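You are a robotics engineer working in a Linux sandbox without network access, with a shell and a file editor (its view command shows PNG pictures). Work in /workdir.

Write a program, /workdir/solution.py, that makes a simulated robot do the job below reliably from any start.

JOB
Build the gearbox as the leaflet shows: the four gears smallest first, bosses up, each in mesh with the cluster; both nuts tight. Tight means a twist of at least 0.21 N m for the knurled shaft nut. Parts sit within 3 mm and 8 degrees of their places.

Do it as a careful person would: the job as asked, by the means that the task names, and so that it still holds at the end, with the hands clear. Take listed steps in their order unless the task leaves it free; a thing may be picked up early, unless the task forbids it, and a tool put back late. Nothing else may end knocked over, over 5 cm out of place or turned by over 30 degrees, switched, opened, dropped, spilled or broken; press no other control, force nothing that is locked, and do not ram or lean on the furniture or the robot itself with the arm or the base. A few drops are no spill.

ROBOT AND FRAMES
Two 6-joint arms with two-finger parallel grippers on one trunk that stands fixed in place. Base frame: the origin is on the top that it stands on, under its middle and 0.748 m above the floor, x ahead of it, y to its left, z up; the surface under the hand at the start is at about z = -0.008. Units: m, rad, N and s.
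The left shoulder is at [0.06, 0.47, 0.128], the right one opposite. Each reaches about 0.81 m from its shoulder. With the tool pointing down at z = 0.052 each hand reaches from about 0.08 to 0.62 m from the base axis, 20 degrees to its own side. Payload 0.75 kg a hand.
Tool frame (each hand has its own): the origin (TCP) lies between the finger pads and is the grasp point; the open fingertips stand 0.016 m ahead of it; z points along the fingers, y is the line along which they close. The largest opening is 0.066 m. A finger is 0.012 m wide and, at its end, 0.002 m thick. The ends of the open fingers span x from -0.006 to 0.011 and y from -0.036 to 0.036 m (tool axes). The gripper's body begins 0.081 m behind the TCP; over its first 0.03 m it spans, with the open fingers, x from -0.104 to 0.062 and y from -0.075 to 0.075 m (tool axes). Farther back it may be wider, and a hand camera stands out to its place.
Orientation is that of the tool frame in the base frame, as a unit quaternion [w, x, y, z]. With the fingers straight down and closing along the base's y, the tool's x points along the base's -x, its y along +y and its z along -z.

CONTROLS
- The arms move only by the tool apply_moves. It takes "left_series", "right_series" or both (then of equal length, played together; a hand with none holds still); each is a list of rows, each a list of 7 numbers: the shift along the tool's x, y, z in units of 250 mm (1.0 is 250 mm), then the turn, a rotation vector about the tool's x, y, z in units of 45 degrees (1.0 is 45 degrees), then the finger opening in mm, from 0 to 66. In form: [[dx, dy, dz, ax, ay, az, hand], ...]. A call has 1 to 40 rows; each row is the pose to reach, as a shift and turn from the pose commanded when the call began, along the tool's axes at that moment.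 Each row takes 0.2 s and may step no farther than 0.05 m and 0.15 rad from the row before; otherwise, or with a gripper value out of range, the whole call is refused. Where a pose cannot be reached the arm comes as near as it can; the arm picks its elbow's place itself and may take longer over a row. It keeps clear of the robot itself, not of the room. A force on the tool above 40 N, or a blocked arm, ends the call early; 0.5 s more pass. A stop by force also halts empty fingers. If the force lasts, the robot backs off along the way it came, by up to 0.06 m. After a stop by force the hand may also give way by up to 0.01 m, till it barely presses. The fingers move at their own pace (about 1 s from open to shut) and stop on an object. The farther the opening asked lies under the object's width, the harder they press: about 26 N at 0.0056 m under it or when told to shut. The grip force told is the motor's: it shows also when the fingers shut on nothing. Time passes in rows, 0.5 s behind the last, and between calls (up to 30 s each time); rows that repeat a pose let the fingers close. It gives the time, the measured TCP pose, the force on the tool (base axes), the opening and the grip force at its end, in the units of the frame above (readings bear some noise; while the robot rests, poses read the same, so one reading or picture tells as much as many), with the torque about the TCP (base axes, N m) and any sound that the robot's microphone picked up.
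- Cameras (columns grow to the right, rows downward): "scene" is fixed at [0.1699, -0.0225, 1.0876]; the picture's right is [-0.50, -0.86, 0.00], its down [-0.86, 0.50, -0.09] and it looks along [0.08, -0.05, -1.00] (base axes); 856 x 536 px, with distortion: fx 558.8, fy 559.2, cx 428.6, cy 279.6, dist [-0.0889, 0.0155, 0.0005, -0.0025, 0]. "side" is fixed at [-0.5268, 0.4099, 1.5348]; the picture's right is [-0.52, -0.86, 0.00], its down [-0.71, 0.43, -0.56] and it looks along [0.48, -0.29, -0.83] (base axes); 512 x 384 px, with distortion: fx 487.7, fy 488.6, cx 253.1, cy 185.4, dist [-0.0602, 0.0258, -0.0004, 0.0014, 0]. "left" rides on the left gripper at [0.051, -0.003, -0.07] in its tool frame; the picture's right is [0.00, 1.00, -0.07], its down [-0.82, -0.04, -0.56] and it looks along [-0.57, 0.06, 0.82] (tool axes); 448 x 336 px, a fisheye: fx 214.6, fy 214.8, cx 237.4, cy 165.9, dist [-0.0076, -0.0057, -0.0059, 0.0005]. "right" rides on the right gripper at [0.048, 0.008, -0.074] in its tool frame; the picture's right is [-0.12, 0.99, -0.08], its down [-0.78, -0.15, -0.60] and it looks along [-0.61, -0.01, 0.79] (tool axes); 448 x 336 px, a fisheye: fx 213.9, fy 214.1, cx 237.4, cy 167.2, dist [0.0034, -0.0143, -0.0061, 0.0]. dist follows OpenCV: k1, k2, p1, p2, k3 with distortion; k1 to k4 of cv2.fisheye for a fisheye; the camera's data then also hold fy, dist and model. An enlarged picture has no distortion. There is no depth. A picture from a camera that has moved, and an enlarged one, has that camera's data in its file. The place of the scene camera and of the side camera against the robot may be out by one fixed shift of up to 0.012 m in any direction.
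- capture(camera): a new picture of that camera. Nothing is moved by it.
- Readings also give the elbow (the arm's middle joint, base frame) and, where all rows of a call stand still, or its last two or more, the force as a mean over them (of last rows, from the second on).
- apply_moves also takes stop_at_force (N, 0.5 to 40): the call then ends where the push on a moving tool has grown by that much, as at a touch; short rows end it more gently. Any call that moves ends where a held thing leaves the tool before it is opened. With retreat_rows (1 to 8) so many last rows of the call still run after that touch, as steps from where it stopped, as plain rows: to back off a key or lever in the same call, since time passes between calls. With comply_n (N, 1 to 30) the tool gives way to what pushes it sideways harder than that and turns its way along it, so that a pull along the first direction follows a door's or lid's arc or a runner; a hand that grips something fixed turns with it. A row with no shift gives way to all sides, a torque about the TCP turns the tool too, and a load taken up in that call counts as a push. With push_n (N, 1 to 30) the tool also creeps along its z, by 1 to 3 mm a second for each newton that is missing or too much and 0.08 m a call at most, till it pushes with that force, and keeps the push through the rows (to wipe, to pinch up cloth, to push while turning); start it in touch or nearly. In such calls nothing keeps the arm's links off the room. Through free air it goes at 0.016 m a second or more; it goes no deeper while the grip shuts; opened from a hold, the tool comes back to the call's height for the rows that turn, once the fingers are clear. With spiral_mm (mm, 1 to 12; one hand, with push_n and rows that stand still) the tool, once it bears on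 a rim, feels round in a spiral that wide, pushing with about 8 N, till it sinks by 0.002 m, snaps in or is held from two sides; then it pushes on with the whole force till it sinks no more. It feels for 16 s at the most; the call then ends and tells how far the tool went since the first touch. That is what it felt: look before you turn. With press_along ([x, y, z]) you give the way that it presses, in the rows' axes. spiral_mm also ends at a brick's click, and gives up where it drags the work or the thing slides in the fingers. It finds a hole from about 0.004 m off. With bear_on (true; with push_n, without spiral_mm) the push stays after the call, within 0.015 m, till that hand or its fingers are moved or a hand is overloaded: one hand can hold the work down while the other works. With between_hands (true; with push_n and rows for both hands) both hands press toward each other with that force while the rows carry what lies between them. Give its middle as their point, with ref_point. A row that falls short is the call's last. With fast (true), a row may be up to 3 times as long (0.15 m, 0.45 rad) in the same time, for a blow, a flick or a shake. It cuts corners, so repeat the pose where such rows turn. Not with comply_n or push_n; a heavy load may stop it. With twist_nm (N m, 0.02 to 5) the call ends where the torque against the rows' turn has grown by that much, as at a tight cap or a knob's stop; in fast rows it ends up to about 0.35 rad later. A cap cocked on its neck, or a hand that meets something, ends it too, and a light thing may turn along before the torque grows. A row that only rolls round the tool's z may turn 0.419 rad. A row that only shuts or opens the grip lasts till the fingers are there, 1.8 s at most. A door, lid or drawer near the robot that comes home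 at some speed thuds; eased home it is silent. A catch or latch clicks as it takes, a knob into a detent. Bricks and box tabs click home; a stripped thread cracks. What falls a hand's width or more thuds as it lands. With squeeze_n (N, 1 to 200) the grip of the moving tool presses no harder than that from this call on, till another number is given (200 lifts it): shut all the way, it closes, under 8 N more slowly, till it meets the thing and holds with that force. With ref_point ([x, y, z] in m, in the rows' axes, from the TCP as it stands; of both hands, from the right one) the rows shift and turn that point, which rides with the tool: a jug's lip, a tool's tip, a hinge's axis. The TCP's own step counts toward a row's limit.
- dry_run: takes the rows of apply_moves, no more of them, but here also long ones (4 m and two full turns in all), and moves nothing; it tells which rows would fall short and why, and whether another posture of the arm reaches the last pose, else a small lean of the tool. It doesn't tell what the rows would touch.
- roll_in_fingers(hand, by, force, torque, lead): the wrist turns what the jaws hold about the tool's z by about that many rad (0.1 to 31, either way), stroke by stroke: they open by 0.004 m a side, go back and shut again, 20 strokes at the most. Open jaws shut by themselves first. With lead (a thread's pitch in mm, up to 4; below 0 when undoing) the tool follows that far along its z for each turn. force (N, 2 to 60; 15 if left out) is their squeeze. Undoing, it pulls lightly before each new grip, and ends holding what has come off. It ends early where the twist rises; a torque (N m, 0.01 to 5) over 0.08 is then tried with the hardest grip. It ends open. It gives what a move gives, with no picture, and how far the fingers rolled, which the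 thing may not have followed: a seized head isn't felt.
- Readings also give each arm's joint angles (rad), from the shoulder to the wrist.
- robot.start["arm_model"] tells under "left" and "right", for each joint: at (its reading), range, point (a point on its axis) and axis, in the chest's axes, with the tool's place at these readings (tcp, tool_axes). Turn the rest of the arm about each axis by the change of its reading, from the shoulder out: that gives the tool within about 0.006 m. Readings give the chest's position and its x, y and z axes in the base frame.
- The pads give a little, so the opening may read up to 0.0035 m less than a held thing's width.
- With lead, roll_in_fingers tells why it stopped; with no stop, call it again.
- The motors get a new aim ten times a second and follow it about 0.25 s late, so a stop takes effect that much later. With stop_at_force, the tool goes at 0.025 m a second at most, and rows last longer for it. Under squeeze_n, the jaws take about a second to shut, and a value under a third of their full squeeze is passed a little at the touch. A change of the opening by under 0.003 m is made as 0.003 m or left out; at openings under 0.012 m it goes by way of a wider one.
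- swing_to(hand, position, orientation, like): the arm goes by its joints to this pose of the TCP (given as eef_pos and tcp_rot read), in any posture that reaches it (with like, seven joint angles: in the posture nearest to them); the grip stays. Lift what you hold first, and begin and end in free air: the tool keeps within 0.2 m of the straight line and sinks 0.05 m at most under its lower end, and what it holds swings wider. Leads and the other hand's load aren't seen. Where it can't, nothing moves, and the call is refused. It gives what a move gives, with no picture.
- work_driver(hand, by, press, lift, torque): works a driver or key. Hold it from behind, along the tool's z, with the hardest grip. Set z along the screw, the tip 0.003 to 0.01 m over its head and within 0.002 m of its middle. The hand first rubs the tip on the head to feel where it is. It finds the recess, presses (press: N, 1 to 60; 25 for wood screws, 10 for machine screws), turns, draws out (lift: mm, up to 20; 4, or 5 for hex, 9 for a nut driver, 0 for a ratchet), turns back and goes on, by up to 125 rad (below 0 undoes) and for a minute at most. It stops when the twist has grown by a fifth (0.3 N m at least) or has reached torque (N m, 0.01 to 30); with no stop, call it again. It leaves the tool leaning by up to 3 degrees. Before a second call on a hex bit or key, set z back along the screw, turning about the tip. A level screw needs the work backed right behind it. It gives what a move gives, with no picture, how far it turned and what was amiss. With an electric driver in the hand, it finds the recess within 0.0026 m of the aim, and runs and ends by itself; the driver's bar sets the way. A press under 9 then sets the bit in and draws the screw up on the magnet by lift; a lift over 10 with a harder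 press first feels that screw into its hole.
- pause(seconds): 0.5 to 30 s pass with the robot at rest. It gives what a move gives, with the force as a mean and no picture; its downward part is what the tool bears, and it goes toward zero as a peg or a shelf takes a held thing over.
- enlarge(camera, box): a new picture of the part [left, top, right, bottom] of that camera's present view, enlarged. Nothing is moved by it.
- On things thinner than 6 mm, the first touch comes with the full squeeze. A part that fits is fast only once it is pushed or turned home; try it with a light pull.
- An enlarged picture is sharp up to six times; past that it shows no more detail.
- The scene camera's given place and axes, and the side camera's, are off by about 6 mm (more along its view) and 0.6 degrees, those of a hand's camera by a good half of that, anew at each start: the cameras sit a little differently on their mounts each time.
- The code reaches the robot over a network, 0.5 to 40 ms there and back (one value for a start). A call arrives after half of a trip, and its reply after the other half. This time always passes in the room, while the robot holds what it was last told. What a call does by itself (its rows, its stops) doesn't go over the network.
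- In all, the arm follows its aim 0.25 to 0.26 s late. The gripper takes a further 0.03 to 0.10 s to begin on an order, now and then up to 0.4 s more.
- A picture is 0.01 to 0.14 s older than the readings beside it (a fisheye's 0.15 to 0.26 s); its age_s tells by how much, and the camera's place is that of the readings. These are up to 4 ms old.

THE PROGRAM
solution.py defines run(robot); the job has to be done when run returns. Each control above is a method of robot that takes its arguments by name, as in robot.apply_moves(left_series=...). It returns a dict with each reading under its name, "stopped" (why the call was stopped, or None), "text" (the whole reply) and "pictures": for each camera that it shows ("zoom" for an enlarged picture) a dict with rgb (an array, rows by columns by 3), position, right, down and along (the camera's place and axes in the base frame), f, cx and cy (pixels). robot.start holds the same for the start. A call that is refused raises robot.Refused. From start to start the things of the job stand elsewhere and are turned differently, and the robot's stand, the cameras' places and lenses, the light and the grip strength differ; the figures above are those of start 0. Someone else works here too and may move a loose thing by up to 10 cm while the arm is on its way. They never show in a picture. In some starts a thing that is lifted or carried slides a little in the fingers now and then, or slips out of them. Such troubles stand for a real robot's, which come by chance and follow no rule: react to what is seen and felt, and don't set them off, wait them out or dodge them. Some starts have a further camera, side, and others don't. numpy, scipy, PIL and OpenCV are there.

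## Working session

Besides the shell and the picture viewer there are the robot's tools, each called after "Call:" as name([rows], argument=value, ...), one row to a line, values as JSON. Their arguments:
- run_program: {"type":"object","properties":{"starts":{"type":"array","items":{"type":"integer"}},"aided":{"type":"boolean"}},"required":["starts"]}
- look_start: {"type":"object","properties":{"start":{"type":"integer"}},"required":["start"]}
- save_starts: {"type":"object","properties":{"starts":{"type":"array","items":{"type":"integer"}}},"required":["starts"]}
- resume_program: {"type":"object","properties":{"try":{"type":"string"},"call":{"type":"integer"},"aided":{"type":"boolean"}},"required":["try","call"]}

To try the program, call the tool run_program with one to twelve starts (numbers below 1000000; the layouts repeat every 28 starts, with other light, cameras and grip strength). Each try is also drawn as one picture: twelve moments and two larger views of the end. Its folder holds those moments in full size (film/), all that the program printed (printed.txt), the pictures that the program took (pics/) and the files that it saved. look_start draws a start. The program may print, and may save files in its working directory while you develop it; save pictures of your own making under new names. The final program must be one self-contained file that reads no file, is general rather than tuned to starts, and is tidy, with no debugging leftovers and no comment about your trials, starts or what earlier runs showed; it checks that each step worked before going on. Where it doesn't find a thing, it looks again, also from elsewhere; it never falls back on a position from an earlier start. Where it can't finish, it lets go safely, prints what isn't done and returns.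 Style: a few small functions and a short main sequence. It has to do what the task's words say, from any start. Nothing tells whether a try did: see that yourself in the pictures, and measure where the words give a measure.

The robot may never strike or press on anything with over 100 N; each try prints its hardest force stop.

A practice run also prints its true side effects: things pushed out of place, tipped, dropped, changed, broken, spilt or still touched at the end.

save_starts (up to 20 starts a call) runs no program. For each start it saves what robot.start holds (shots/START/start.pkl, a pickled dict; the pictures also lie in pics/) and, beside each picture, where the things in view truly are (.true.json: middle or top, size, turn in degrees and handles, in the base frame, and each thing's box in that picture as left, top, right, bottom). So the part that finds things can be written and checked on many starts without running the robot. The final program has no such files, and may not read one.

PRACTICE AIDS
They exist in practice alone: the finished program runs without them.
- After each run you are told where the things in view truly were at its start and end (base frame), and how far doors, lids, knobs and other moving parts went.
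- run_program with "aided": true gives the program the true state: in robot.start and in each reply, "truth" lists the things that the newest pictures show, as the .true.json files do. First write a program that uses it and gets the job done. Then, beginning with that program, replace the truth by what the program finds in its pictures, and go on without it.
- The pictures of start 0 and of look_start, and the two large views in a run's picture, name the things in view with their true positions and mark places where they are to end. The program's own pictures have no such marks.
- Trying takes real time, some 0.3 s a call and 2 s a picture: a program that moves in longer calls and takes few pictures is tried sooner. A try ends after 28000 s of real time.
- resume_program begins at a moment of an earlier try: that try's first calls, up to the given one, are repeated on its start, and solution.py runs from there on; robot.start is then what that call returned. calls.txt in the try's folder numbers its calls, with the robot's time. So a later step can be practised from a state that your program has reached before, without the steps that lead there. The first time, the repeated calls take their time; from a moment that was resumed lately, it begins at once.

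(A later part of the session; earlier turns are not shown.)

```bash
cd /workdir/dev; cat p5_job.py
```

```text
# ---------------------------------------------------------------- looking with the hands

SEATED = 2.5 * MM
SLANTS = [np.zeros(3)] + [level_way(way * DEG) * slant * DEG for slant in (12, 24) for way in range(0, 360, 45)]
LOOKOUTS = [(0.17, 0.08), (0.13, 0.25), (0.40, 0.10), (0.40, 0.32), (0.30, 0.50), (0.19, 0.63)]


def take_overview(bench, arms):
    for arm in arms:
        arm.park()
    bench.photograph()


def look_round(arm, place, radius):
    """Views of a place from three sides, taken high over it."""
    bearing, views = heading(place - arm.shoulder), []
    arm.opening = WIDE_OPEN
    for turn, tilt in ((-60, 10), (0, 0), (70, 10)):
        yaw = bearing + turn * DEG
        arm.travel(arm.lifted(pointing_down(place - 25 * MM * level_way(yaw), yaw, tilt * DEG)))
        views.append(arm.close_up(place, radius))
    return views


def look_out(kit, arm):
    """Views of the bench on an arm's own side."""
    views = []
    for x, y in LOOKOUTS:
        place = np.array([x, y * arm.outward, kit.bench.z])
        arm.travel(arm.lifted(pointing_down(place + UP * 0.22, heading(place - arm.shoulder), -10 * DEG)))
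        views.append(arm.close_up(place, 0.17))
    return views


def examine(kit, arm, shape, sighting):
    """The pose of a part, at some height along the line of a sighting and at some slant; None if it is not there."""
    lid = frame(UP * shape.height * kit.unit)
    top = sighting.pose @ lid
    highest = 130 if norm(gap(kit.plate, top)[:2]) < 0.1 else 45
    tops = [meet_level(sighting.eye, top[:3, 3] - sighting.eye, kit.bench.z + (shape.height + rise) * kit.unit)
            for rise in range(0, highest, 5)]
    views = look_round(arm, tops[len(tops) // 2], (shape.radius + 15 + highest / 3) * kit.unit)
    yaws = heading(top[:3, 0]) + (np.zeros(1) if shape.round else np.arange(-6, 7, 2) * DEG)
    best = best_of(search_together(views, shape, kit.unit, frame(place, slant) @ inv(lid), 6 * MM, 0.9 * MM, yaws)
                   .best(1 - 0.2 * norm(slant)) for place, slant in product(tops, SLANTS))
    fitted, _ = fit_edges(views, apply(inv(lid), shape.edges(kit.unit)), best.pose @ lid,
                          [2 * MM, 2 * MM, 3 * MM, 5 * DEG, 5 * DEG, 2 * DEG, 0])
    best.pose = fitted @ inv(lid)
    log('  examine', f'{best.score:.2f}', best.pose[:3, 3] * 1e3, best.pose[:2, 2] / DEG, [shot(f'examine{i}', v, apply(best.pose, shape.edges(kit.unit))) for i, v in enumerate(views)])  #D
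    if best.pose[2, 3] < kit.bench.z + 3.5 * MM:
        best.pose = frame([*best.pose[:2, 3], kit.bench.z], UP * heading(best.pose[:3, 0]))
    return best.pose if best.score > 0.47 and not mistaken(kit, views, shape, best.pose) else None


def mistaken(kit, views, shape, pose):
    """Whether another kind of part, on the bench or its holder, explains better what was taken for a small one."""
    eye, top, fits = views[0].pose[:3, 3], apply(pose, UP * shape.height * kit.unit), [(0.45, shape)]
    if shape.slant or not shape.small or kit.to_plate(top * [1, 1, 0] + UP * kit.bench.z) < 0:
        return False
    for rival, height in {(part.shape, height) for part in kit.parts for height in (0, part.holder)}:
        place = meet_level(eye, top - eye, kit.bench.z + (height + rival.height) * kit.unit)
        if abs(place[2] - top[2]) < 6 * MM:
            plane = frame(place - UP * rival.height * kit.unit)
            fits.append((search_together(views, rival.plain(), kit.unit, plane, 3 * MM, 0.4 * MM).best().score, rival))
    log('  rivals', [f'{s.radius}:{x:.2f}' for x, s in fits[1:]])  #D
    return max(fits, key=lambda fit: fit[0])[1] is not shape


def find_fallen(kit, arms, part):
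    """Looks where something has turned up, and notes the part's pose and shape if it has fallen over there."""
    shapes = [Fallen(part.shape, slant) for slant in np.arange(0, 140, 15) * DEG]
    for place in kit.newcomers(part):
        views = look_round(nearest(arms, place), place + UP * 10 * MM, (part.shape.radius + 35) * kit.unit)
        supports = [frame(place + UP * rise * kit.unit) for rise in ((0, 10, 22) if kit.to_plate(place) < 0 else [0])]
        planes = [support @ frame(turn=UP * yaw * DEG) for support, yaw in product(supports, range(0, 360, 8))]
        best = best_of(search_together(views, shape, kit.unit, plane @ frame(-shape.middle * MM), 18 * MM, 0.7 * MM)
                       .best() for shape, plane in product(shapes, planes))
        log('  fallen', f'{best.score:.2f} {best.shape.slant / DEG:.0f}', best.pose[:3, 3] * 1e3, [shot(f'fallen{i}', v, apply(best.pose, best.shape.seen_from(v, best.pose, kit.unit).edges(kit.unit))) for i, v in enumerate(views)])  #D
        if best.score > 0.34 and best.shape.slant > 35 * DEG and weakest_side(views, kit.unit, best) > 0.22:
            part.pose, part.shape = best.pose, best.shape
        if best.score > 0.55 or part.pose is not None:
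            return


def find_standing(kit, arms, part):
    """Examines what is most like a part: in the scene picture, and then in the views of each hand."""
    decoys = []
    for scout in (None, *arms):
        views = look_out(kit, scout) if scout else [kit.bench.view]
        for _ in range(3):
            sighting = kit.spot(part, views, (0, 20, HOLDER_TOP) if scout else (0, HOLDER_TOP, 70, 105), decoys)
            log('  candidate', f'{sighting.score:.2f}', sighting.pose[:3, 3] * 1e3)  #D
            if sighting.score < 0.28:
                break
            part.pose = examine(kit, nearest(arms, sighting.pose[:3, 3]), part.shape, sighting)
            if part.pose is not None:
                return
            decoys.append(sighting.pose)
    raise Setback('it is nowhere to be seen')


def find(kit, arms, part):
    part.shape = part.shape.standing()
    take_overview(kit.bench, arms)
    kit.map_clutter()
    if part.shape.drums and part.lost_at is not None:
        find_fallen(kit, arms, part)
    if part.pose is None:
        find_standing(kit, arms, part)
    kit.claim(part)


def check_side(kit, view, part, pose, contrast):
    if part.shape is NUT: log('  hub', f'{hub_contrast(view, kit.unit, pose):.3f}')  #D
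    if part.shape is NUT and hub_contrast(view, kit.unit, pose) > contrast:
        part.shape = Fallen(NUT, np.pi)
        raise Setback('it is upside down')


def inspect(kit, arm, part):
    """Measures the place of a part under the hand."""
    view = arm.close_up(apply(part.pose, UP * part.shape.height / 2 * kit.unit), part.shape.radius * kit.unit + 15 * MM)
    shape = part.shape.plain().seen_from(view, part.pose, kit.unit)
    yaws = [0] if shape.round else np.arange(-20, 21, 2) * DEG
    sighting = Search(view, shape, kit.unit, part.pose, 15 * MM, 0.5 * MM, yaws).best()
    edges = shape.edges(kit.unit)
    fitted, _ = fit_edges([view], edges, sighting.pose, [MM, MM, 0, 0, 0, 2 * DEG, 0])
    log('  inspect', f'{sighting.score:.2f}', gap(part.pose, fitted)[:2] * 1e3, shot('inspect', view, apply(fitted, edges)))  #D
    if sighting.score < (0.33 if part.shape.slant else 0.44) or mistaken(kit, [view], part.shape, fitted):
        part.lose()
        raise Setback('it is not where it was seen')
    part.pose = fitted
    kit.claim(part)
    check_side(kit, view, part, fitted, 0.12)


def behind_fingers(arm, view, points):
    """Which points the fingers hide in a hand's view."""
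    eye, points = apply(inv(arm.pose), view.pose[:3, 3]), apply(inv(arm.pose), points)
    hidden = np.zeros(len(points), bool)
    for side, depth in product((-1, 1), (0, 3 * MM, 6 * MM, 15 * MM, 30 * MM)):
        share = (side * (arm.width / 2 + depth) - eye[1]) / (points[:, 1] - eye[1] + 1e-9)
        x, _, z = (eye + share[:, None] * (points - eye)).T
        back = FINGERTIP + MM - z
        in_finger = (back > max(0, 2 * depth - 12 * MM)) & (abs(x - 3 * MM) < 6 * MM + back / 4)
        hidden |= in_finger & (0 < share) & (share < 1.05)
    return hidden


def at_likeliest_depth(seen, expected, eye):
    """A pose moved along the line of sight, to the median of the depths told by its size, height and level place."""
    ray, other = seen[:3, 3] - eye, expected[:3, 3] - eye
    log('  depth', (np.array([other[2] / ray[2], norm(other[:2]) / norm(ray[:2])]) - 1) * norm(ray) * 1e3)  #D
    return frame(ray * (np.median([1, other[2] / ray[2], norm(other[:2]) / norm(ray[:2])]) - 1)) @ seen


def sense_grip(kit, grip, part):
    """The pose of the held part in the tool frame."""
    arm, shape, upright = grip.arm, part.shape.plain(), frame(turn=UP * grip.yaw)
    feel(kit, arm, part.shape)
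    meant = arm.pose @ inv(grip.tool(kit, part.shape, upright)) @ upright
    view = arm.close_up(apply(meant, UP * (shape.height * 0.7 - 2) * kit.unit), (shape.radius + 9) * kit.unit)
    shape, pivot = shape.seen_from(view, meant, kit.unit), frame(UP * (shape.height - 4) * kit.unit)
    sway = 12 if part.shape in (CLUSTER, BRIDGE) else 0
    guesses = [(meant @ pivot @ frame(UP * slide * MM, (0, lean * DEG, 0)) @ inv(pivot), 1 - abs(slide) / 150)
               for slide in np.arange(-9, 5, 3 if sway else 1.5) for lean in np.arange(-sway, sway + 1, 1.5)]
    sighting = best_of(Search(view, shape, kit.unit, guess, np.array([9, 3]) * MM, (0.6 if sway else 0.35) * MM)
                       .best(weight) for guess, weight in guesses)
    edges = shape.edges(kit.unit)
    edges = edges[~behind_fingers(arm, view, apply(sighting.pose, edges[:, 0]))]
    fitted, _ = fit_edges([view], apply(inv(pivot), edges), sighting.pose @ pivot,
                          [2 * MM, 1 * MM, 2 * MM, sway / 24 * DEG, sway / 4 * DEG, 2 * DEG, 0])
    pose = at_likeliest_depth(fitted, arm.pose @ part.held @ pivot, view.pose[:3, 3]) @ inv(pivot)
    log('  held', f'{sighting.score:.2f} w {(arm.width - shape.width * kit.unit) * 1e3:.1f}', (untwist(inv(meant) @ pose) * [1e3, 1e3, 1e3, 57.3, 57.3, 57.3])[:5 if sway else 3], shot('held', view, apply(pose, edges)))  #D
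    if sighting.score < 0.3:
        raise Setback('it sits askew in the fingers')
    check_side(kit, view, part, fitted @ inv(pivot), 0.08)
    return inv(arm.pose) @ pose @ frame(turn=UP * -untwist(inv(meant) @ pose)[5] * shape.round)


def sense_plate(kit, arm, view, screen=None, radius=0.0):
    """By how much the plate seems shifted to an arm in its present posture; a held disc may screen a part of it."""
    top = kit.on_shaft(0, STUD_TOP)
    edges = apply(kit.plate, LANDMARKS * kit.unit)
    edges, eye = edges[~behind_fingers(arm, view, edges[:, 0])], view.pose[:3, 3]
    if screen is not None:
        edges = edges[norm(meet_level(eye, edges[:, 0] - eye, screen[2]) - screen, axis=1) > radius]
    edges = apply(inv(top), edges)
    fitted, _ = fit_edges([view], edges, top, [0.4 * MM, 0.4 * MM, 0.4 * MM, 0.1 * DEG, 0.1 * DEG, 0.1 * DEG, 0])
    log('  plate', gap(top, fitted)[:3] * 1e3, shot('plate', view, apply(fitted, edges)))  #D
    return fitted @ inv(top)


def spot_on_shaft(kit, view, part):
    """The sighting of a part that is level or, failing that, cocked anywhere on its shaft; None if it is not there."""
    seat = kit.on_shaft(part.shaft, part.seat)
    shape, rises = part.shape.plain().seen_from(view, seat, kit.unit), np.arange(0, STUD_TOP + 3 - part.seat, 3)
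    if part.shape is SHIM and ring_shows(view, kit.unit, seat, BOSS_RING, 2 * MM) > 0.5:
        return None
    for slants in (SLANTS[:1], SLANTS):
        sighting = best_of(Search(view, shape, kit.unit, seat @ frame(UP * rise * kit.unit, slant), 4 * MM, 0.6 * MM)
                           .best(1 - rise / 400 - 0.2 * norm(slant)) for rise, slant in product(rises, slants))
        log('  on shaft', f'{sighting.score:.2f}', shot('seat', view, apply(sighting.pose, shape.edges(kit.unit))))  #D
        if sighting.score > (0.38 if part.shape.bossed or part.shape is NUT else 0.26):
            return sighting
    return None


def sense_seat(kit, part):
    """Looks at a part on its shaft from the side, and notes its pose. Tells whether it sits on its seat."""
    grip, arm, seat = part.grip, part.grip.arm, kit.on_shaft(part.shaft, part.seat)
    back = level_way(grip.yaw) * (55 - 70 * np.sin(grip.tilt)) * MM
    arm.opening = WIDE_OPEN
    arm.travel(arm.lifted(pointing_down(seat[:3, 3] - back, grip.yaw, grip.tilt)))
    shift = sense_plate(kit, arm, arm.picture())
    view = arm.close_up(kit.on_shaft(part.shaft, (part.seat + STUD_TOP) / 2)[:3, 3], 70 * MM)
    view.pose = inv(shift) @ view.pose
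    sighting = spot_on_shaft(kit, view, part)
    if not sighting:
        part.pose = seat
        part.lose()
        raise Setback('it is not on its shaft')
    ray, meant = (apply(pose, UP * part.shape.height * kit.unit) - sighting.eye for pose in (sighting.pose, seat))
    miss = ray * norm(meant[:2]) / norm(ray[:2]) - meant
    log('  seat', f'{sighting.score:.2f}', miss * 1e3)  #D
    part.pose = raised(seat, miss[2])
    return norm(miss) < SEATED * (1.6 if part.shape in (WASHER, COLLAR, NUT) else 1)


# ---------------------------------------------------------------- handling

def feel(kit, arm, shape):
    if abs(arm.width - shape.width * kit.unit + 1.3 * MM) > 2.7 * MM:
        raise Setback('it is not between the fingers')


def take_hold(kit, grip, part):
    arm, shape = grip.arm, part.shape
    deepest = kit.bench.z + (4 * abs(grip.tilt) - 3) * MM
    tool = raised(grip.tool(kit, shape, part.pose), max(0, deepest - part.pose[2, 3] - shape.tips * kit.unit))
    arm.grip(grip.opening(kit, shape))
    clearance = (shape.height - shape.tips + 6) * kit.unit
    arm.descend(frame((part.pose[:3, 2] - UP) * clearance) @ arm.above(tool, clearance), 1.7 * MM)
    if shape.tips < 0:
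        arm.move(tool, stride=0.0015, touching=True)
    else:
        arm.descend(tool, 1.7 * MM)
    log('  at grip', gap(arm.pose, tool)[:3] * 1e3)  #D
    arm.grip(0)
    if shape is NUT and not grip.tilt and arm.width > shape.width * kit.unit - 1.8 * MM:
        arm.grip(grip.opening(kit, shape))  # caught by two ridges, it would turn in the fingers
        arm.roll(np.pi / 8)
        arm.grip(0)
    if not (grip.skew and arm.holding):
        feel(kit, arm, shape)


def let_go(kit, arm):
    """Opens the fingers a little and draws the hand up, clear of the studs where it is near them."""
    arm.grip(min(max(arm.width, 20 * MM) + 12 * MM, WIDE_OPEN) if arm.opening == 0 else arm.opening)
    arm.hanging = 0
    to_top = gap(arm.pose, kit.on_shaft(0, STUD_TOP + 35))
    arm.move(arm.above(arm.pose, max(to_top[2], 5 * MM) if norm(to_top[:2]) < 60 * MM else HOVER), stride=0.02)


def pick_up(kit, grip, part):
    arm, part.grip, part.tried = grip.arm, grip, (*part.tried, grip)
    arm.opening = WIDE_OPEN
    arm.travel(arm.above(grip.tool(kit, part.shape, part.pose), HOVER))
    inspect(kit, arm, part)
    take_hold(kit, grip, part)
    part.held, part.pose, part.tried = inv(arm.pose) @ part.pose, None, ()
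    arm.hanging = max(0, part.shape.standing().tips) * kit.unit
    arm.move(arm.above(arm.pose, HOVER))


def set_down(kit, grip, part, spot):
    arm, tool = grip.arm, grip.tool(kit, part.shape, spot)
    tool = raised(tool, max(0, -part.shape.tips) * kit.unit)
    arm.travel(raised(tool, HOVER))
    arm.descend(raised(tool, 14 * MM), 3 * MM)
    arm.move(raised(tool, -2 * MM), stride=0.0015, touching=True)
    part.pose = frame(spot[:3, 3], UP * yaw_of(tool))
    let_go(kit, arm)


def set_upright(kit, arms, part):
    """Takes a fallen part with the hand leaning one way, and sets it down with the hand leaning the other way."""
    grip = easiest_take(kit, arms, part, Kit.around)
    log('upright', f'{grip.cost:.0f}', grip.arm.side, np.array([grip.tilt, grip.yaw, grip.righting(part.shape, part.pose)]) / DEG)  #D
    if grip.cost == np.inf:
        raise Setback('it is out of reach')
    turned = replace(grip, tilt=grip.tilt + grip.righting(part.shape, part.pose))
    pick_up(kit, grip, part)
    part.grip, part.shape = turned, part.shape.standing()
    set_down(kit, *way_aside(kit, part))
    part.lose()


def sink(arm, held, seat, goal, shape):
    """Lowers the held part along its shaft to a height over its seat. Tells whether it got there.

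    Where it catches it is lifted a little and turned by part of a tooth, and, unless it is teeth that catch, jiggled.
    Pressing down drives the hand away from its shoulder, so the jiggle's middle lies a little inward.
    """
    def at(height, aside=(0, 0, 0)):
        return frame(aside + UP * max(height, goal - 3 * MM)) @ seat @ inv(held)

    catches, inward = 0, level_way(heading(arm.shoulder - seat[:3, 3])) * MM
    while True:
        height = gap(seat, arm.pose @ held)[2]
        leniency = 0 if shape.bossed else min(catches / 4, 1.8) if shape is NUT else min(catches, 3)
        if height < goal + (2.2 + leniency) * MM:
            return True
        if catches == 14:
            return False
        arm.move(at(height - 11 * MM), stride=0.006, touching=True)
        offset = gap(seat, arm.pose @ held)[:3]
        log('  sink', f'{max(height * 1e3 - 11, goal * 1e3 - 3):.0f}', offset * 1e3, '' if offset[2] < max(goal + 2.2 * MM, height - 3.5 * MM) else 'caught')  #D
        if offset[2] < height - 9 * MM:
            seat = frame(np.r_[offset[:2] * max(0, 1 - 2 * MM / norm(offset[:2])), 0]) @ seat
        if offset[2] < max(goal + 2.2 * MM, height - 3.5 * MM):
            continue
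        catches, height, asides = catches + 1, offset[2], [np.zeros(3)]
        if shape.bossed:
            seat = seat @ frame(turn=UP * (0.38 if catches % 3 else -0.62) * 2 * np.pi / shape.teeth[1])
        if height > 9 * MM or not shape.bossed:
            star = [level_way(catches + corner * 6 * np.pi / 7) * (1.5 + (catches - 1) % 3) * MM for corner in range(7)]
            asides = 1.2 * inward + (asides + star + asides)
        arm.move(at(height + 6 * MM), *(at(height - 6 * MM, aside) for aside in asides), stride=0.003, touching=True)
        log('  hop', gap(seat, arm.pose @ held)[:3] * 1e3)  #D


def slide_down(kit, part, held, seat):
    """Takes a part that is held on or over its shaft as far down as the hand can follow, and lets it go."""
    arm = part.grip.arm
    lowest = THREAD_TOP if part.shape is NUT else lowest_hold(part) + (6 if part.shape is SHIM else 0)
    if not sink(arm, held, seat, (lowest - part.seat) * kit.unit, part.shape):
        raise Setback('it catches on its shaft')
    if part.shape is NUT:
        arm.roll(STROKE / 2 - max(0, arm.rolled), 0.25, twist_nm=0.15)
    let_go(kit, arm)


def enter(kit, part, held, top):
    """Centres the held part over the first narrow place of its way down, and takes it straight past that place.

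    Returns the stud's top on the line taken. A part that a catch there would twist in the fingers is lifted off again.
    """
    arm, mouth = part.grip.arm, top
    if part.shape.bossed or part.shape is COLLAR:
        arm.descend(raised(top, 6 * MM) @ inv(held), 1.7 * MM, held[:3, 3])
        mouth = raised(top, (SHOULDER - STUD_TOP) * kit.unit)
    arm.descend(raised(mouth, 6 * MM) @ inv(held), 0.6 * MM, held[:3, 3])
    top, mouth = (raised(arm.pose @ held, gap(arm.pose @ held, pose)[2]) for pose in (top, mouth))
    arm.move(raised(mouth, -8 * MM) @ inv(held), stride=0.008, touching=True)
    log('  enter', gap(mouth, arm.pose @ held)[:3] * 1e3, f'{arm.stretch(arm.pose):.2f}')  #D
    if part.shape in (WASHER, COLLAR, CLUSTER) and gap(arm.pose @ held, mouth)[2] < 4 * MM:
        arm.move(raised(top, 15 * MM) @ inv(held))
        raise Setback('it does not go on its shaft')
    return top


def thread_on(kit, grip, part):
    arm, tool = grip.arm, grip.tool(kit, part.shape, kit.on_shaft(part.shaft, STUD_TOP))
    arm.travel(raised(tool, 20 * MM))
    part.grip, part.threaded = grip, True
    held = sense_grip(kit, grip, part)
    view = arm.picture()
    shift = sense_plate(kit, arm, view, apply(arm.pose @ held, UP * 5 * MM), (part.shape.radius + 4) * kit.unit)
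    top = frame((shift @ kit.on_shaft(part.shaft, STUD_TOP))[:3, 3], UP * yaw_of(tool))
    top = enter(kit, part, held, top)
    slide_down(kit, part, held, raised(top, (part.seat - STUD_TOP) * kit.unit))


def reseat(kit, part):
    """Grips a part that stands too high on its shaft and takes it farther down."""
    arm, tool = part.grip.arm, part.grip.tool(kit, part.shape, kit.on_shaft(part.shaft, STUD_TOP))
    if gap(part.pose, kit.on_shaft(part.shaft, lowest_hold(part)))[2] > SEATED:
        raise Setback('it is off its seat, and too low to be gripped')
    arm.travel(raised(tool, 15 * MM))
    take_hold(kit, part.grip, part)
    seat = frame(kit.on_shaft(part.shaft, part.seat)[:3, 3], UP * yaw_of(tool))
    height = max(gap(seat, part.pose)[2], (lowest_hold(part) - part.seat) * kit.unit + 3 * MM)
    slide_down(kit, part, inv(arm.pose) @ raised(seat, height), seat)


STROKE = 4.4
TIGHT = 0.21


def pinch_axis(kit, arm, tips, width, roll, squeeze):
    """Closes the fingers round a place on a shaft's axis, with the last joint at a given angle."""
    def centred():
        return pointing_down(tips[:3, 3], yaw_of(arm.pose)) @ frame((-0.7 * MM, 0, -FINGERTIP))

    arm.grip(width * kit.unit + 18 * MM)
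    for rolled in (False, True, True, True):
        if norm(gap(arm.pose, centred())[:3] * [1, 1, 0.7]) > (1.6 if rolled else 4) * MM:
            arm.move(centred(), stride=0.01)
        if not rolled:
            arm.roll(roll - arm.rolled)
    log('  pinch', gap(arm.pose, centred())[:3] * 1e3)  #D
    arm.grip(0, squeeze)


def over_shaft(kit, arms, part):
    top = kit.on_shaft(part.shaft, STUD_TOP + 35)[:3, 3]
    arm = nearest(arms, top)
    arm.travel(pointing_down(top, heading(top - arm.shoulder)))
    return arm


def square_up(kit, arms, part):
    """Pinches a ring from two sides. That frees a cocked collar, and centres the shim on the boss that it lies on."""
    arm, height = over_shaft(kit, arms, part), gap(kit.plate, part.pose)[2] / kit.unit
    tips, squeeze = (part.seat - 4, 10) if part.shape is SHIM else (max(height, lowest_hold(part) + 2), 200)
    for roll in (-0.8, 0.8):
        pinch_axis(kit, arm, kit.on_shaft(part.shaft, tips), part.shape.width, roll, squeeze)
    part.secured = True
    let_go(kit, arm)


def screw_down(kit, arms, part):
    """Runs a nut down with a light grip; where it stalls, turns it slowly with the hardest grip until it is tight.

    The twist aimed at has a margin, which shrinks each time the fingers slip before they reach it.
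    """
    arm, tips = over_shaft(kit, arms, part), kit.on_shaft(part.shaft, part.seat + 6)
    stalled, margin = False, 0.06
    for _ in range(24):
        pinch_axis(kit, arm, tips, NUT.width, -0.6 if stalled else -STROKE / 2, 200 if stalled else 15)
        feel(kit, arm, NUT)
        if not stalled:
            stalled = bool(arm.roll(STROKE, 0.25, twist_nm=0.15))
        elif all('torque' in arm.roll(angle, 0.03, twist_nm=TIGHT + margin) for angle in (1.0, 0.6)):
            part.secured = True
            break
        else:
            stalled, margin = False, 0.8 * margin
        log('  stroke', f'{arm.rolled:.1f} w {arm.width * 1e3:.1f}', gap(tips, arm.pose)[:2] * 1e3)  #D
    log('  tight', f'{arm.rolled:.2f} w {arm.width * 1e3:.1f}', gap(tips, arm.pose)[:2] * 1e3, arm.robot.last[arm.side + '_ft_torque'], arm.robot.last[arm.side + '_finger_force'])  #D
    let_go(kit, arm)


# ---------------------------------------------------------------- the job

def make_room(kit, arms, part):
    """Moves a part aside if the gears would box it in before its turn comes. Tells whether it can stay where it is."""
    if part.pose is None or part.shape.slant:
        return True
    now, later = (easiest_take(kit, arms, part, obstacles) for obstacles in (Kit.around, Kit.built_before))
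    log('room', part.name, f'{now.cost:.0f} {later.cost:.0f}', now.arm.side, np.array([now.tilt, now.yaw]) / DEG)  #D
    if later.cost <= now.cost + RELAY_COST:
        return True
    pick_up(kit, now, part)
    set_down(kit, *way_aside(kit, part))
    return False


def advance(kit, arms, part):
    """Takes the next step with a part. Tells whether it is seen to be in its place."""
    if part.threaded:
        if sense_seat(kit, part) and (part.secured or part.shape not in (NUT, SHIM)):
            return True
        if part.shape is NUT:
            screw_down(kit, arms, part)
        elif part.shape in (COLLAR, SHIM):
            square_up(kit, arms, part)
        else:
            reseat(kit, part)
    elif part.pose is None:
        find(kit, arms, part)
    elif part.shape.slant:
        set_upright(kit, arms, part)
    else:
        take, deliver, spot = plan(kit, arms, part)
        pick_up(kit, take, part)
        if spot is None:
            thread_on(kit, deliver, part)
        else:
            set_down(kit, deliver, part, spot)
    return False


def free_hand(kit, arm, part):
    """After a setback: sets a part that hangs in the hand down on a free spot; anything else is let go where it is."""
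    arm.grip(0)
    depth = gap(arm.pose, kit.on_shaft(part.shaft, STUD_TOP))[2] if part.threaded else -np.inf
    well_on = depth + part.shape.tips * kit.unit > 0
    on_bare_shaft = depth > -FINGERTIP and arm.width < part.shape.width * kit.unit - 5 * MM
    if arm.holding and part.pose is None and not (well_on or on_bare_shaft):
        part.threaded = False
        set_down(kit, *way_aside(kit, part))
        return
    if not part.threaded:
        part.pose, part.lost_at = None, frame([*arm.pose[:2, 3], kit.bench.z])
    let_go(kit, arm)


def persevere(task, kit, arms, part):
    """Takes a task's steps with a part until it is done, and starts afresh from where it is after each setback."""
    setbacks = []
    for step in range(34):
        try:
            for arm in arms:
                if arm.opening == 0:
                    free_hand(kit, arm, part)
            if step >= 30 or len(setbacks) >= 10:
                break
            if task(kit, arms, part):
                return
        except (*TROUBLES, kit.bench.robot.Refused) as setback:
            setbacks.append(str(setback))
            log('SETBACK', repr(setback)[8:80], [arm.pose[:3, 3] * 1e3 for arm in arms if not arm.parked])  #D
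            if not isinstance(setback, (Setback, kit.bench.robot.Refused)): log('SETBACK', __import__('traceback').format_exc())  #D
    raise Setback(': '.join([f'the {part.name} could not be put in its place', *setbacks[-1:]]))


def find_plate(kit, arms):
    """Spots the plate in the scene picture and measures it with the nearer hand; failing that, anew with the other."""
    for again in (False, True):
        kit.spot_plate()
        arm = nearest(arms, kit.plate[:3, 3])
        with suppress(Setback):
            kit.measure_plate(look_round(arm.other if again else arm, kit.on_shaft(0, 70)[:3, 3], 0.1))
            return
        take_overview(kit.bench, arms)
    raise Setback('the base plate is not to be seen')


def survey(bench, arms):
    """Calibrates the arms and finds the plate and the parts."""
    take_overview(bench, arms)
    calibrate(bench, arms)
    kit = Kit(bench)
    find_plate(kit, arms)
    kit.spot_parts()
    kit.map_clutter()
    return kit


def withdraw(arms):
    """Takes the hands clear of the work."""
    for arm in arms * 3:
        with suppress(Setback, arm.robot.Refused):
            if arm.opening == 0:
                arm.grip(WIDE_OPEN)
            arm.park()


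def run(robot):
    robot = Rec(robot)  #D
    bench = Bench(robot)
    arms = left, right = Arm(robot, 'left', bench), Arm(robot, 'right', bench)
    left.other, right.other = right, left
    missing = [part.name for part in leaflet_order()]
    try:
        kit = survey(bench, arms)
        checkpoint('survey', kit, arms)  #D
        for part in kit.parts:
            with suppress(Setback):
                persevere(make_room, kit, arms, part)
        for part in kit.parts:
            checkpoint(part.name, kit, arms)  #D
            persevere(advance, kit, arms, part)
            missing.remove(part.name)
        print('The gearbox is built.')
    except (*TROUBLES, robot.Refused) as setback:
        print(f'Stopped: {setback}. Not done: {", ".join(missing)}.')
    withdraw(arms)
    log('END', missing, robot.clock, __import__('resource').getrusage(0).ru_maxrss // 1024, 'MB'); robot.capture(camera='scene')  #D
```

```bash
cd /workdir/dev; cat p4_plan.py
```

```text
# ---------------------------------------------------------------- the kit, and where its parts are

@dataclass(eq=False)
class Part:
    name: str
    shape: Shape
    shaft: float           # its place along the plate,
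    seat: float            # the height of its seat
    holder: float = 0      # and of the holder it comes on, in nominal millimetres
    pose: np.ndarray = None
    lost_at: np.ndarray = None
    grip: object = None    # the grip that it was last held with
    held: np.ndarray = None  # its pose in the tool frame when the fingers closed
    tried: tuple = ()      # grips that did not get it up
    threaded: bool = False
    secured: bool = False  # a nut is tight, a ring has been centred

    def lose(self):
        self.pose, self.lost_at, self.threaded, self.secured = None, self.pose, False, False


PLATE_MIDDLE, PLATE_HALF = (-2, 0, 0), (120, 69, 14)


def leaflet_order():
    return [Part('bronze washer', WASHER, THIN, 22, HOLDER_TOP), Part('spacer collar', COLLAR, THICK, 22),
            Part('gear cluster', CLUSTER, THIN, 25), Part('smallest gear', gear(37), THICK, 36),
            Part('small gear', gear(41), THICK, 54), Part('large gear', gear(45), THICK, 72),
            Part('largest gear', gear(48), THICK, 90), Part('black shim', SHIM, THICK, 108, HOLDER_TOP),
            Part('bridge', BRIDGE, 0, 111), Part('first nut', NUT, THICK, 123), Part('second nut', NUT, THIN, 123)]


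def distances(mask, cell):
    """Signed distance from the marked cells of a map."""
    outside, inside = (cv2.distanceTransform(np.uint8(side), cv2.DIST_L2, 5) for side in (~mask, mask))
    return (outside - inside) * cell


def beside(points, bodies):
    """The level distance from each point to each body."""
    return norm(points[..., None, :2] - bodies[:, :2], axis=-1) - bodies[:, 2]


class Kit:
    """The base plate, the parts and what else is on the bench. unit is the length of a nominal millimetre."""
    CELL = 3

    def __init__(self, bench):
        self.bench, self.parts, self.unit = bench, leaflet_order(), MM
        self.plate, self.holder, self.first_colour = None, None, bench.colour

    def on_shaft(self, shaft, height):
        return self.plate @ frame(np.array([shaft, 0, height]) * self.unit)

    def search_bench(self, view, shape, unit, height, pitch):
        low, high = np.array(self.bench.LOW), np.array(self.bench.HIGH)
        plane = frame([*(low + high) / 2, self.bench.z + height * unit])
        yaws = [0] if shape.round else np.arange(0, np.pi, 2 * pitch / (shape.radius * MM))
        return Search(view, shape, unit, plane, (high - low) / 2 - 0.07, pitch, yaws)

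    def spot_plate(self):
        finds = [(self.search_bench(self.bench.view, PLATE, unit, 0, 4 * MM).best(), unit)
                 for unit in np.arange(0.91, 1.05, 0.03) * MM]
        sighting, unit = max(finds, key=lambda find: find[0].score)
        self.plate, growth = fit_edges([self.bench.view], LANDMARKS * unit, sighting.pose,
                                       [3 * MM, 3 * MM, 0, 0, 0, 2 * DEG, 0.02])
        self.unit = unit * growth
        log('plate', sighting.score, self.plate[:3, 3] * 1e3, heading(self.plate[:3, 0]) / DEG, self.unit)  #D

    def measure_plate(self, views):
        """Finds out which shaft is the thick one, the kit's size and the exact place of the plate."""
        ways_round = self.plate, self.plate @ frame((-4.4 * self.unit, 0, 0), UP * np.pi)
        finds = [(search_together(views, SHAFTS, unit, plate, 8 * MM, 0.6 * MM).best(), unit)
                 for plate, unit in product(ways_round, self.unit * np.arange(0.94, 1.05, 0.006))]
        sighting, unit = max(finds, key=lambda find: find[0].score)
        if sighting.score < 0.15:
            raise Setback('the shafts are not to be seen')
        self.plate, growth = fit_edges(views, LANDMARKS * unit, sighting.pose, [MM, MM, 0.1 * MM, 0, 0, DEG, 0.005])
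        self.unit = unit * growth
        log('shafts', np.round(np.reshape([f[0].score for f in finds], (2, -1)).max(1) * 100), f'{unit * 1e3:.3f} {self.unit * 1e3:.3f}', self.plate[:3, 3] * 1e3, gap(sighting.pose, self.plate) * 1e3)  #D

    def spot(self, part, views, heights, decoys=()):
        """The best match for a part in some views: not on a decoy or a sure part, and best near where it was lost."""
        finds = []
        taken = [(other.pose, other.shape, other.shape.small and other.shape is not part.shape and not other.threaded)
                 for other in self.parts if other.pose is not None]
        taken += [(self.on_shaft(THICK, 95), COLLAR, False)] + [(decoy, part.shape, False) for decoy in decoys]
        for view, height in product(views, heights):
            search, weight = self.search_bench(view, part.shape, self.unit, height, MM), 1 - height / 1000
            for pose, shape, doubtful in taken:
                apart = search.apart(pose, shape.height)
                weight *= np.select([apart < 10 * MM, apart < shape.radius * self.unit], [0.64 * doubtful, 0.8], 1)
            if part.lost_at is not None:
                weight *= np.where(search.apart(part.lost_at, 0) < 0.13, 1, 0.7)
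            elif height == part.holder > 0:
                weight *= np.where(self.holder is None or search.apart(self.holder, 3) < 60 * MM, 1.4, 0.9)
            finds.append(search.best(weight))
        return best_of(finds)

    def spot_parts(self):
        """Looks for all the parts in the scene picture, the big and unmistakable ones first."""
        for part in sorted(self.parts, key=lambda part: -round(part.shape.radius)):
            sighting = self.spot(part, [self.bench.view], {0, part.holder})
            part.pose = sighting.pose if sighting.score > (0.64 if part.shape.small else 0.52) else None
            if part.holder and self.holder is None:
                self.holder = part.pose
            log('spot', part.name, f'{sighting.score:.2f}', sighting.pose[:3, 3] * 1e3)  #D

    def claim(self, part):
        """Any other loose part that was thought to lie where this one does has to be looked for again."""
        for other in self.parts:
            loose = other is not part and other.pose is not None and not other.threaded
            if loose and norm(gap(other.pose, part.pose)[:2]) < 15 * MM:
                other.pose = None

    def map_clutter(self):
        """Maps how far each place is from what is neither bare wood nor a part, and from big things like the leaflet.

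        Bare wood is a stretch without steps in colour, seams aside, in which the hand cameras have matched the grain.
        """
        cell, every = self.CELL * MM, np.s_[::self.CELL, ::self.CELL]
        seamless = cv2.morphologyEx(blur(self.bench.colour, 0.7), cv2.MORPH_CLOSE, np.ones((7, 7)))
        steps = cv2.morphologyEx(seamless, cv2.MORPH_GRADIENT, np.ones((5, 5))).max(2) > 0.16
        even = distances((steps | ~self.bench.seen)[every], cell) > 7 * MM
        count, stretches = cv2.connectedComponents(np.uint8(even))
        matched = np.bincount(self.read_map(stretches, self.bench.wood), minlength=count)
        bare = (matched > 10 + 0.003 * np.bincount(stretches.ravel()))[stretches] & (stretches > 0)
        self.spots, self.steps = self.bench.grid[every], steps[every]
        clutter = (distances(~bare, cell) < -13 * MM) & (beside(self.spots, self.bodies(self.parts)).min(-1) > 3 * MM)
        self.to_clutter = distances(clutter, cell) - 4 * MM
        cores = (self.to_clutter < -60 * MM) & (norm(self.spots - self.plate[:3, 3], axis=2) > 0.13)
        self.to_tall = np.maximum(distances(cores, cell) - 85 * MM, self.to_clutter)

    def newcomers(self, part):
        """Places near where a part was lost at which something unknown has turned up since the first picture."""
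        change = blur(self.bench.colour - self.first_colour, 1)[::self.CELL, ::self.CELL]
        exposure = cv2.medianBlur(np.uint8(100 * np.clip(change + 1, 0, 2)), 51) / 100 - 1
        changed = norm(change - exposure, axis=2) > 0.2
        unknown = self.steps & (beside(self.spots, self.bodies(self.parts)).min(-1) > 12 * MM)
        novelty = blur(np.float32(changed & unknown & (abs(self.spots[..., 1]) < 0.55)), part.shape.radius / 5)
        novelty /= 1 + norm(self.spots - part.lost_at[:3, 3], axis=2) / 0.4
        if self.holder is not None:
            novelty[norm(self.spots - self.holder[:3, 3], axis=2) < 85 * MM] /= 2
        for _ in range(3):
            place = self.spots[np.unravel_index(novelty.argmax(), novelty.shape)]
            log('  newcomer', f'{novelty.max():.2f}', place * 1e3)  #D
            if novelty.max() > 0.2:
                yield place
            novelty *= norm(self.spots - place, axis=2) > 2 * part.shape.radius * MM

    def bodies(self, parts):
        """Rows of x, y, radius and top for the shafts and some parts; a toothed one is a wheel and a hub."""
        posts = [(self.on_shaft(shaft, 0), 8, STUD_TOP) for shaft in (THIN, THICK)]
        for pose, shape in ((part.pose, part.shape) for part in parts if part.pose is not None):
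            posts += [(pose, 25 if shape.teeth else shape.radius, shape.height)]
            posts += [(pose, shape.radius, height) for height in shape.teeth[:1]]
        return np.array([(*pose[:2, 3], radius * self.unit, pose[2, 3] + height * self.unit)
                         for pose, radius, height in posts])

    def around(self, part):
        return self.bodies(other for other in self.parts if other is not part)

    def built_before(self, part):
        earlier = self.parts[:self.parts.index(part)]
        return self.bodies(replace(other, pose=self.on_shaft(other.shaft, other.seat)) for other in earlier)

    def read_map(self, values, points):
        cells = np.round((points[..., :2] - self.bench.LOW) / (self.CELL * MM)).astype(int)
        return values[tuple(np.moveaxis(np.clip(cells, 0, np.array(values.shape) - 1), -1, 0))]

    def to_plate(self, points):
        return (abs(apply(inv(self.plate), points) / self.unit - PLATE_MIDDLE) - PLATE_HALF).max(-1).min() * self.unit

    def crowding(self, points, bodies):
        """A cost for points of the hand that come near known bodies, low clutter or tall things."""
        known = min(np.maximum(beside(points, bodies), points[:, None, 2] - bodies[:, 3]).min(), to_trunk(points))
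        plate, height = self.to_plate(points), points[:, 2] - self.bench.z
        low = np.clip(6 * MM - np.maximum(self.read_map(self.to_clutter, points), height - 55 * MM), 0, 12 * MM).mean()
        tall = (self.read_map(self.to_tall, points) + 0.2 * height).min()
        return (3 * max(0, 15 * MM - known) + 4 * max(0, 8 * MM - plate) + 4 * low + max(0, 15 * MM - tall) / 2) / MM


# ---------------------------------------------------------------- choosing an arm and a grip

LEANS = [(tilt * DEG, 0) for tilt in range(-30, 31, 10)]
SKEWED_LEANS = [(tilt * DEG, skew * DEG) for tilt, skew in product((-30, 0, 30), (-40, -25, 25, 40))]
STEEPEST = -35 * DEG, 40 * DEG
HOVER = 45 * MM
RELAY_COST = 25


@dataclass
class Grip:
    """How an arm holds a part: the angles of pointing_down, the skew of the pads to flat sides, and the awkwardness."""
    arm: Arm
    tilt: float
    skew: float
    yaw: float = 0.0
    cost: float = np.inf

    def tool(self, kit, shape, pose):
        """A nut is held on the axis of the wrist, anything else in the middle of the pads or at their lower corner."""
        yaw = self.yaw if shape.round else self.yaw + wrap(heading(pose[:3, 0]) + self.skew - self.yaw, np.pi)
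        across = 0.7 * MM if shape is NUT else np.interp(self.tilt / DEG, (-20, 0, 20), (0.5, 2.5, 5.5)) * MM
        standing = frame(pose[:3, 3], np.cross(UP, pose[:3, 2]))
        return standing @ pointing_down(UP * shape.tips * kit.unit, yaw, self.tilt) @ frame((-across, 0, -FINGERTIP))

    def righting(self, shape, pose):
        """By how much the tilt can be changed to turn a fallen part upright."""
        forward = np.sign(np.cos(self.yaw - heading(pose[:3, 0])))
        return np.clip(self.tilt + forward * shape.slant, *STEEPEST) - self.tilt

    def opening(self, kit, shape):
        return WIDE_OPEN if self.skew else shape.width * kit.unit + 14 * MM


def easiest(grips):
    return sorted((grip for grip in grips if grip.cost < np.inf), key=lambda grip: grip.cost)


def best_grip(kit, hold, part, pose, rise, bodies):
    """A hold, turned to the yaw at which it best takes a part at a pose and can also raise it from there."""
    arm, grips = hold.arm, []
    bearing = heading(pose[:3, 3] - arm.shoulder)
    aligned = heading(pose[:3, 0]) + hold.skew
    yaws = bearing + np.arange(-135, 136, 15) * DEG if part.shape.round else (aligned, aligned + np.pi)
    hand = hand_points(hold.opening(kit, part.shape))
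    for grip in (replace(hold, yaw=yaw) for yaw in yaws):
        tool, roll = grip.tool(kit, part.shape, pose), abs(wrap(grip.yaw - bearing))
        stretch = max(arm.stretch(tool), arm.stretch(raised(tool, rise)))
        if stretch < 0.985 and roll < 155 * DEG and 0.25 < arm.wrist_bend(tool) < 2.1:
            strain = 20 * abs(grip.tilt) + 100 * abs(grip.skew) + 2 * roll
            strain += np.interp(stretch, (0.92, 0.955, 0.985), (0, 5, 28))
            strain += 200 * max(0, min(part.shape.slant - 30 * DEG, 75 * DEG) - abs(grip.righting(part.shape, pose)))
            failures = sum(old.arm is arm and abs(wrap(old.yaw - grip.yaw)) < 25 * DEG for old in part.tried)
            grip.cost = kit.crowding(apply(tool, hand), bodies) + strain + 8 * failures * (pose is part.pose)
            grips.append(grip)
    for (margin, risk), grip in product(((13 * MM, 0), (3 * MM, 40)), easiest(grips)):
        if arm.clears_itself(grip.tool(kit, part.shape, pose), margin):
            return replace(grip, cost=grip.cost + risk)
    return replace(hold, cost=np.inf)


def holds_of(arms, shape):
    more = SKEWED_LEANS if shape is BRIDGE else [(tilt, 0) for tilt in STEEPEST if shape.slant]
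    return [Grip(arm, *lean) for arm, lean in product(arms, LEANS + more)]


def bench_grip(kit, hold, part, pose, obstacles=Kit.around):
    return best_grip(kit, hold, part, pose, HOVER + 10 * MM, obstacles(kit, part))


def easiest_take(kit, arms, part, obstacles):
    grips = (bench_grip(kit, hold, part, part.pose, obstacles) for hold in holds_of(arms, part.shape))
    return min(grips, key=lambda grip: grip.cost)


def lowest_hold(part):
    """How far down its shaft a part can be carried before the stud meets the palm, in nominal millimetres."""
    return max(part.seat, STUD_TOP - 89 - part.shape.tips)


def shaft_grip(kit, hold, part):
    if hold.skew or hold.tilt < 0 or hold.tilt and part.shape is NUT:
        return replace(hold, cost=np.inf)
    other_shafts = kit.bodies([])[[part.shaft != THIN, part.shaft != THICK]]
    rise = (STUD_TOP + 15 - lowest_hold(part)) * kit.unit
    return best_grip(kit, hold, part, kit.on_shaft(part.shaft, lowest_hold(part)), rise, other_shafts)


def free_spots(kit, part, arm):
    """Bare places on the bench that have room for a part, and how much room."""
    spots = kit.spots[::7, ::7].reshape(-1, 3)
    room = np.minimum(kit.read_map(kit.to_clutter, spots), beside(spots, kit.around(part)).min(1))
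    room -= part.shape.radius * kit.unit
    usable = (room > 5 * MM) & (abs(spots[:, 0] - 0.27) < 0.2) & (norm(spots[:, :2], axis=1) > NEAR_TRUNK + 10 * MM)
    usable &= norm((abs(spots) - abs(arm.shoulder))[:, :2], axis=1) > NEAR_FOOT + 10 * MM
    return spots[usable], room[usable]


def relays(kit, part, takes, mounts):
    """Plans in which a part is set down and gripped anew, by the same hand or by the other."""
    spots, room = free_spots(kit, part, takes[0].arm)
    tightness = np.maximum(0, 25 - room / MM)
    reach = np.max([norm(spots - grips[0].arm.shoulder, axis=1) for grips in (takes, mounts)], axis=0)
    for index in np.argsort(np.maximum(reach, 0.45) + 4 * MM * tightness)[:25]:
        spot = frame(spots[index], UP * heading(kit.plate[:3, 0]))
        onward = min(bench_grip(kit, mount, part, spot).cost + mount.cost for mount in mounts)
        for take in takes[:5]:
            leave = bench_grip(kit, take, part, spot)
            yield take.cost + leave.cost + tightness[index] + RELAY_COST + onward, take, leave, spot


def plan(kit, arms, part):
    """The grip to take a part with, the grip to deliver it with, and a spot if it has to be set down on the way."""
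    holds = holds_of(arms, part.shape)
    takes = [bench_grip(kit, hold, part, part.pose) for hold in holds]
    mounts = [shaft_grip(kit, hold, part) for hold in holds]
    plans = [(take.cost + mount.cost, take, mount, None) for take, mount in zip(takes, mounts)]
    if easiest(takes) and easiest(mounts) and min(entry[0] for entry in plans) > RELAY_COST:
        plans += relays(kit, part, easiest(takes), easiest(mounts))
    cost, take, deliver, spot = min(plans, key=lambda entry: entry[0])
    log('plan', part.name, f'{cost:.0f} ({take.cost:.0f} {deliver.cost:.0f})', take.arm.side, np.array([take.tilt, take.skew, take.yaw, deliver.yaw]) / DEG, None if spot is None else spot[:2, 3] * 1e3)  #D
    if cost == np.inf:
        raise Setback('it is out of reach')
    return take, deliver, spot


def way_aside(kit, part):
    """The grip, the part and a near, free spot at which a held part can be set down."""
    arm = part.grip.arm
    spots, room = free_spots(kit, part, arm)
    way = norm(spots - arm.pose[:3, 3], axis=1) + norm(spots - arm.shoulder, axis=1)
    poses = [frame(spot, UP * yaw_of(arm.pose)) for spot in spots[np.argsort(way - 4 * np.minimum(room, 25 * MM))[:25]]]
    return min(((bench_grip(kit, part.grip, part, pose), part, pose) for pose in poses), key=lambda way: way[0].cost)
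```

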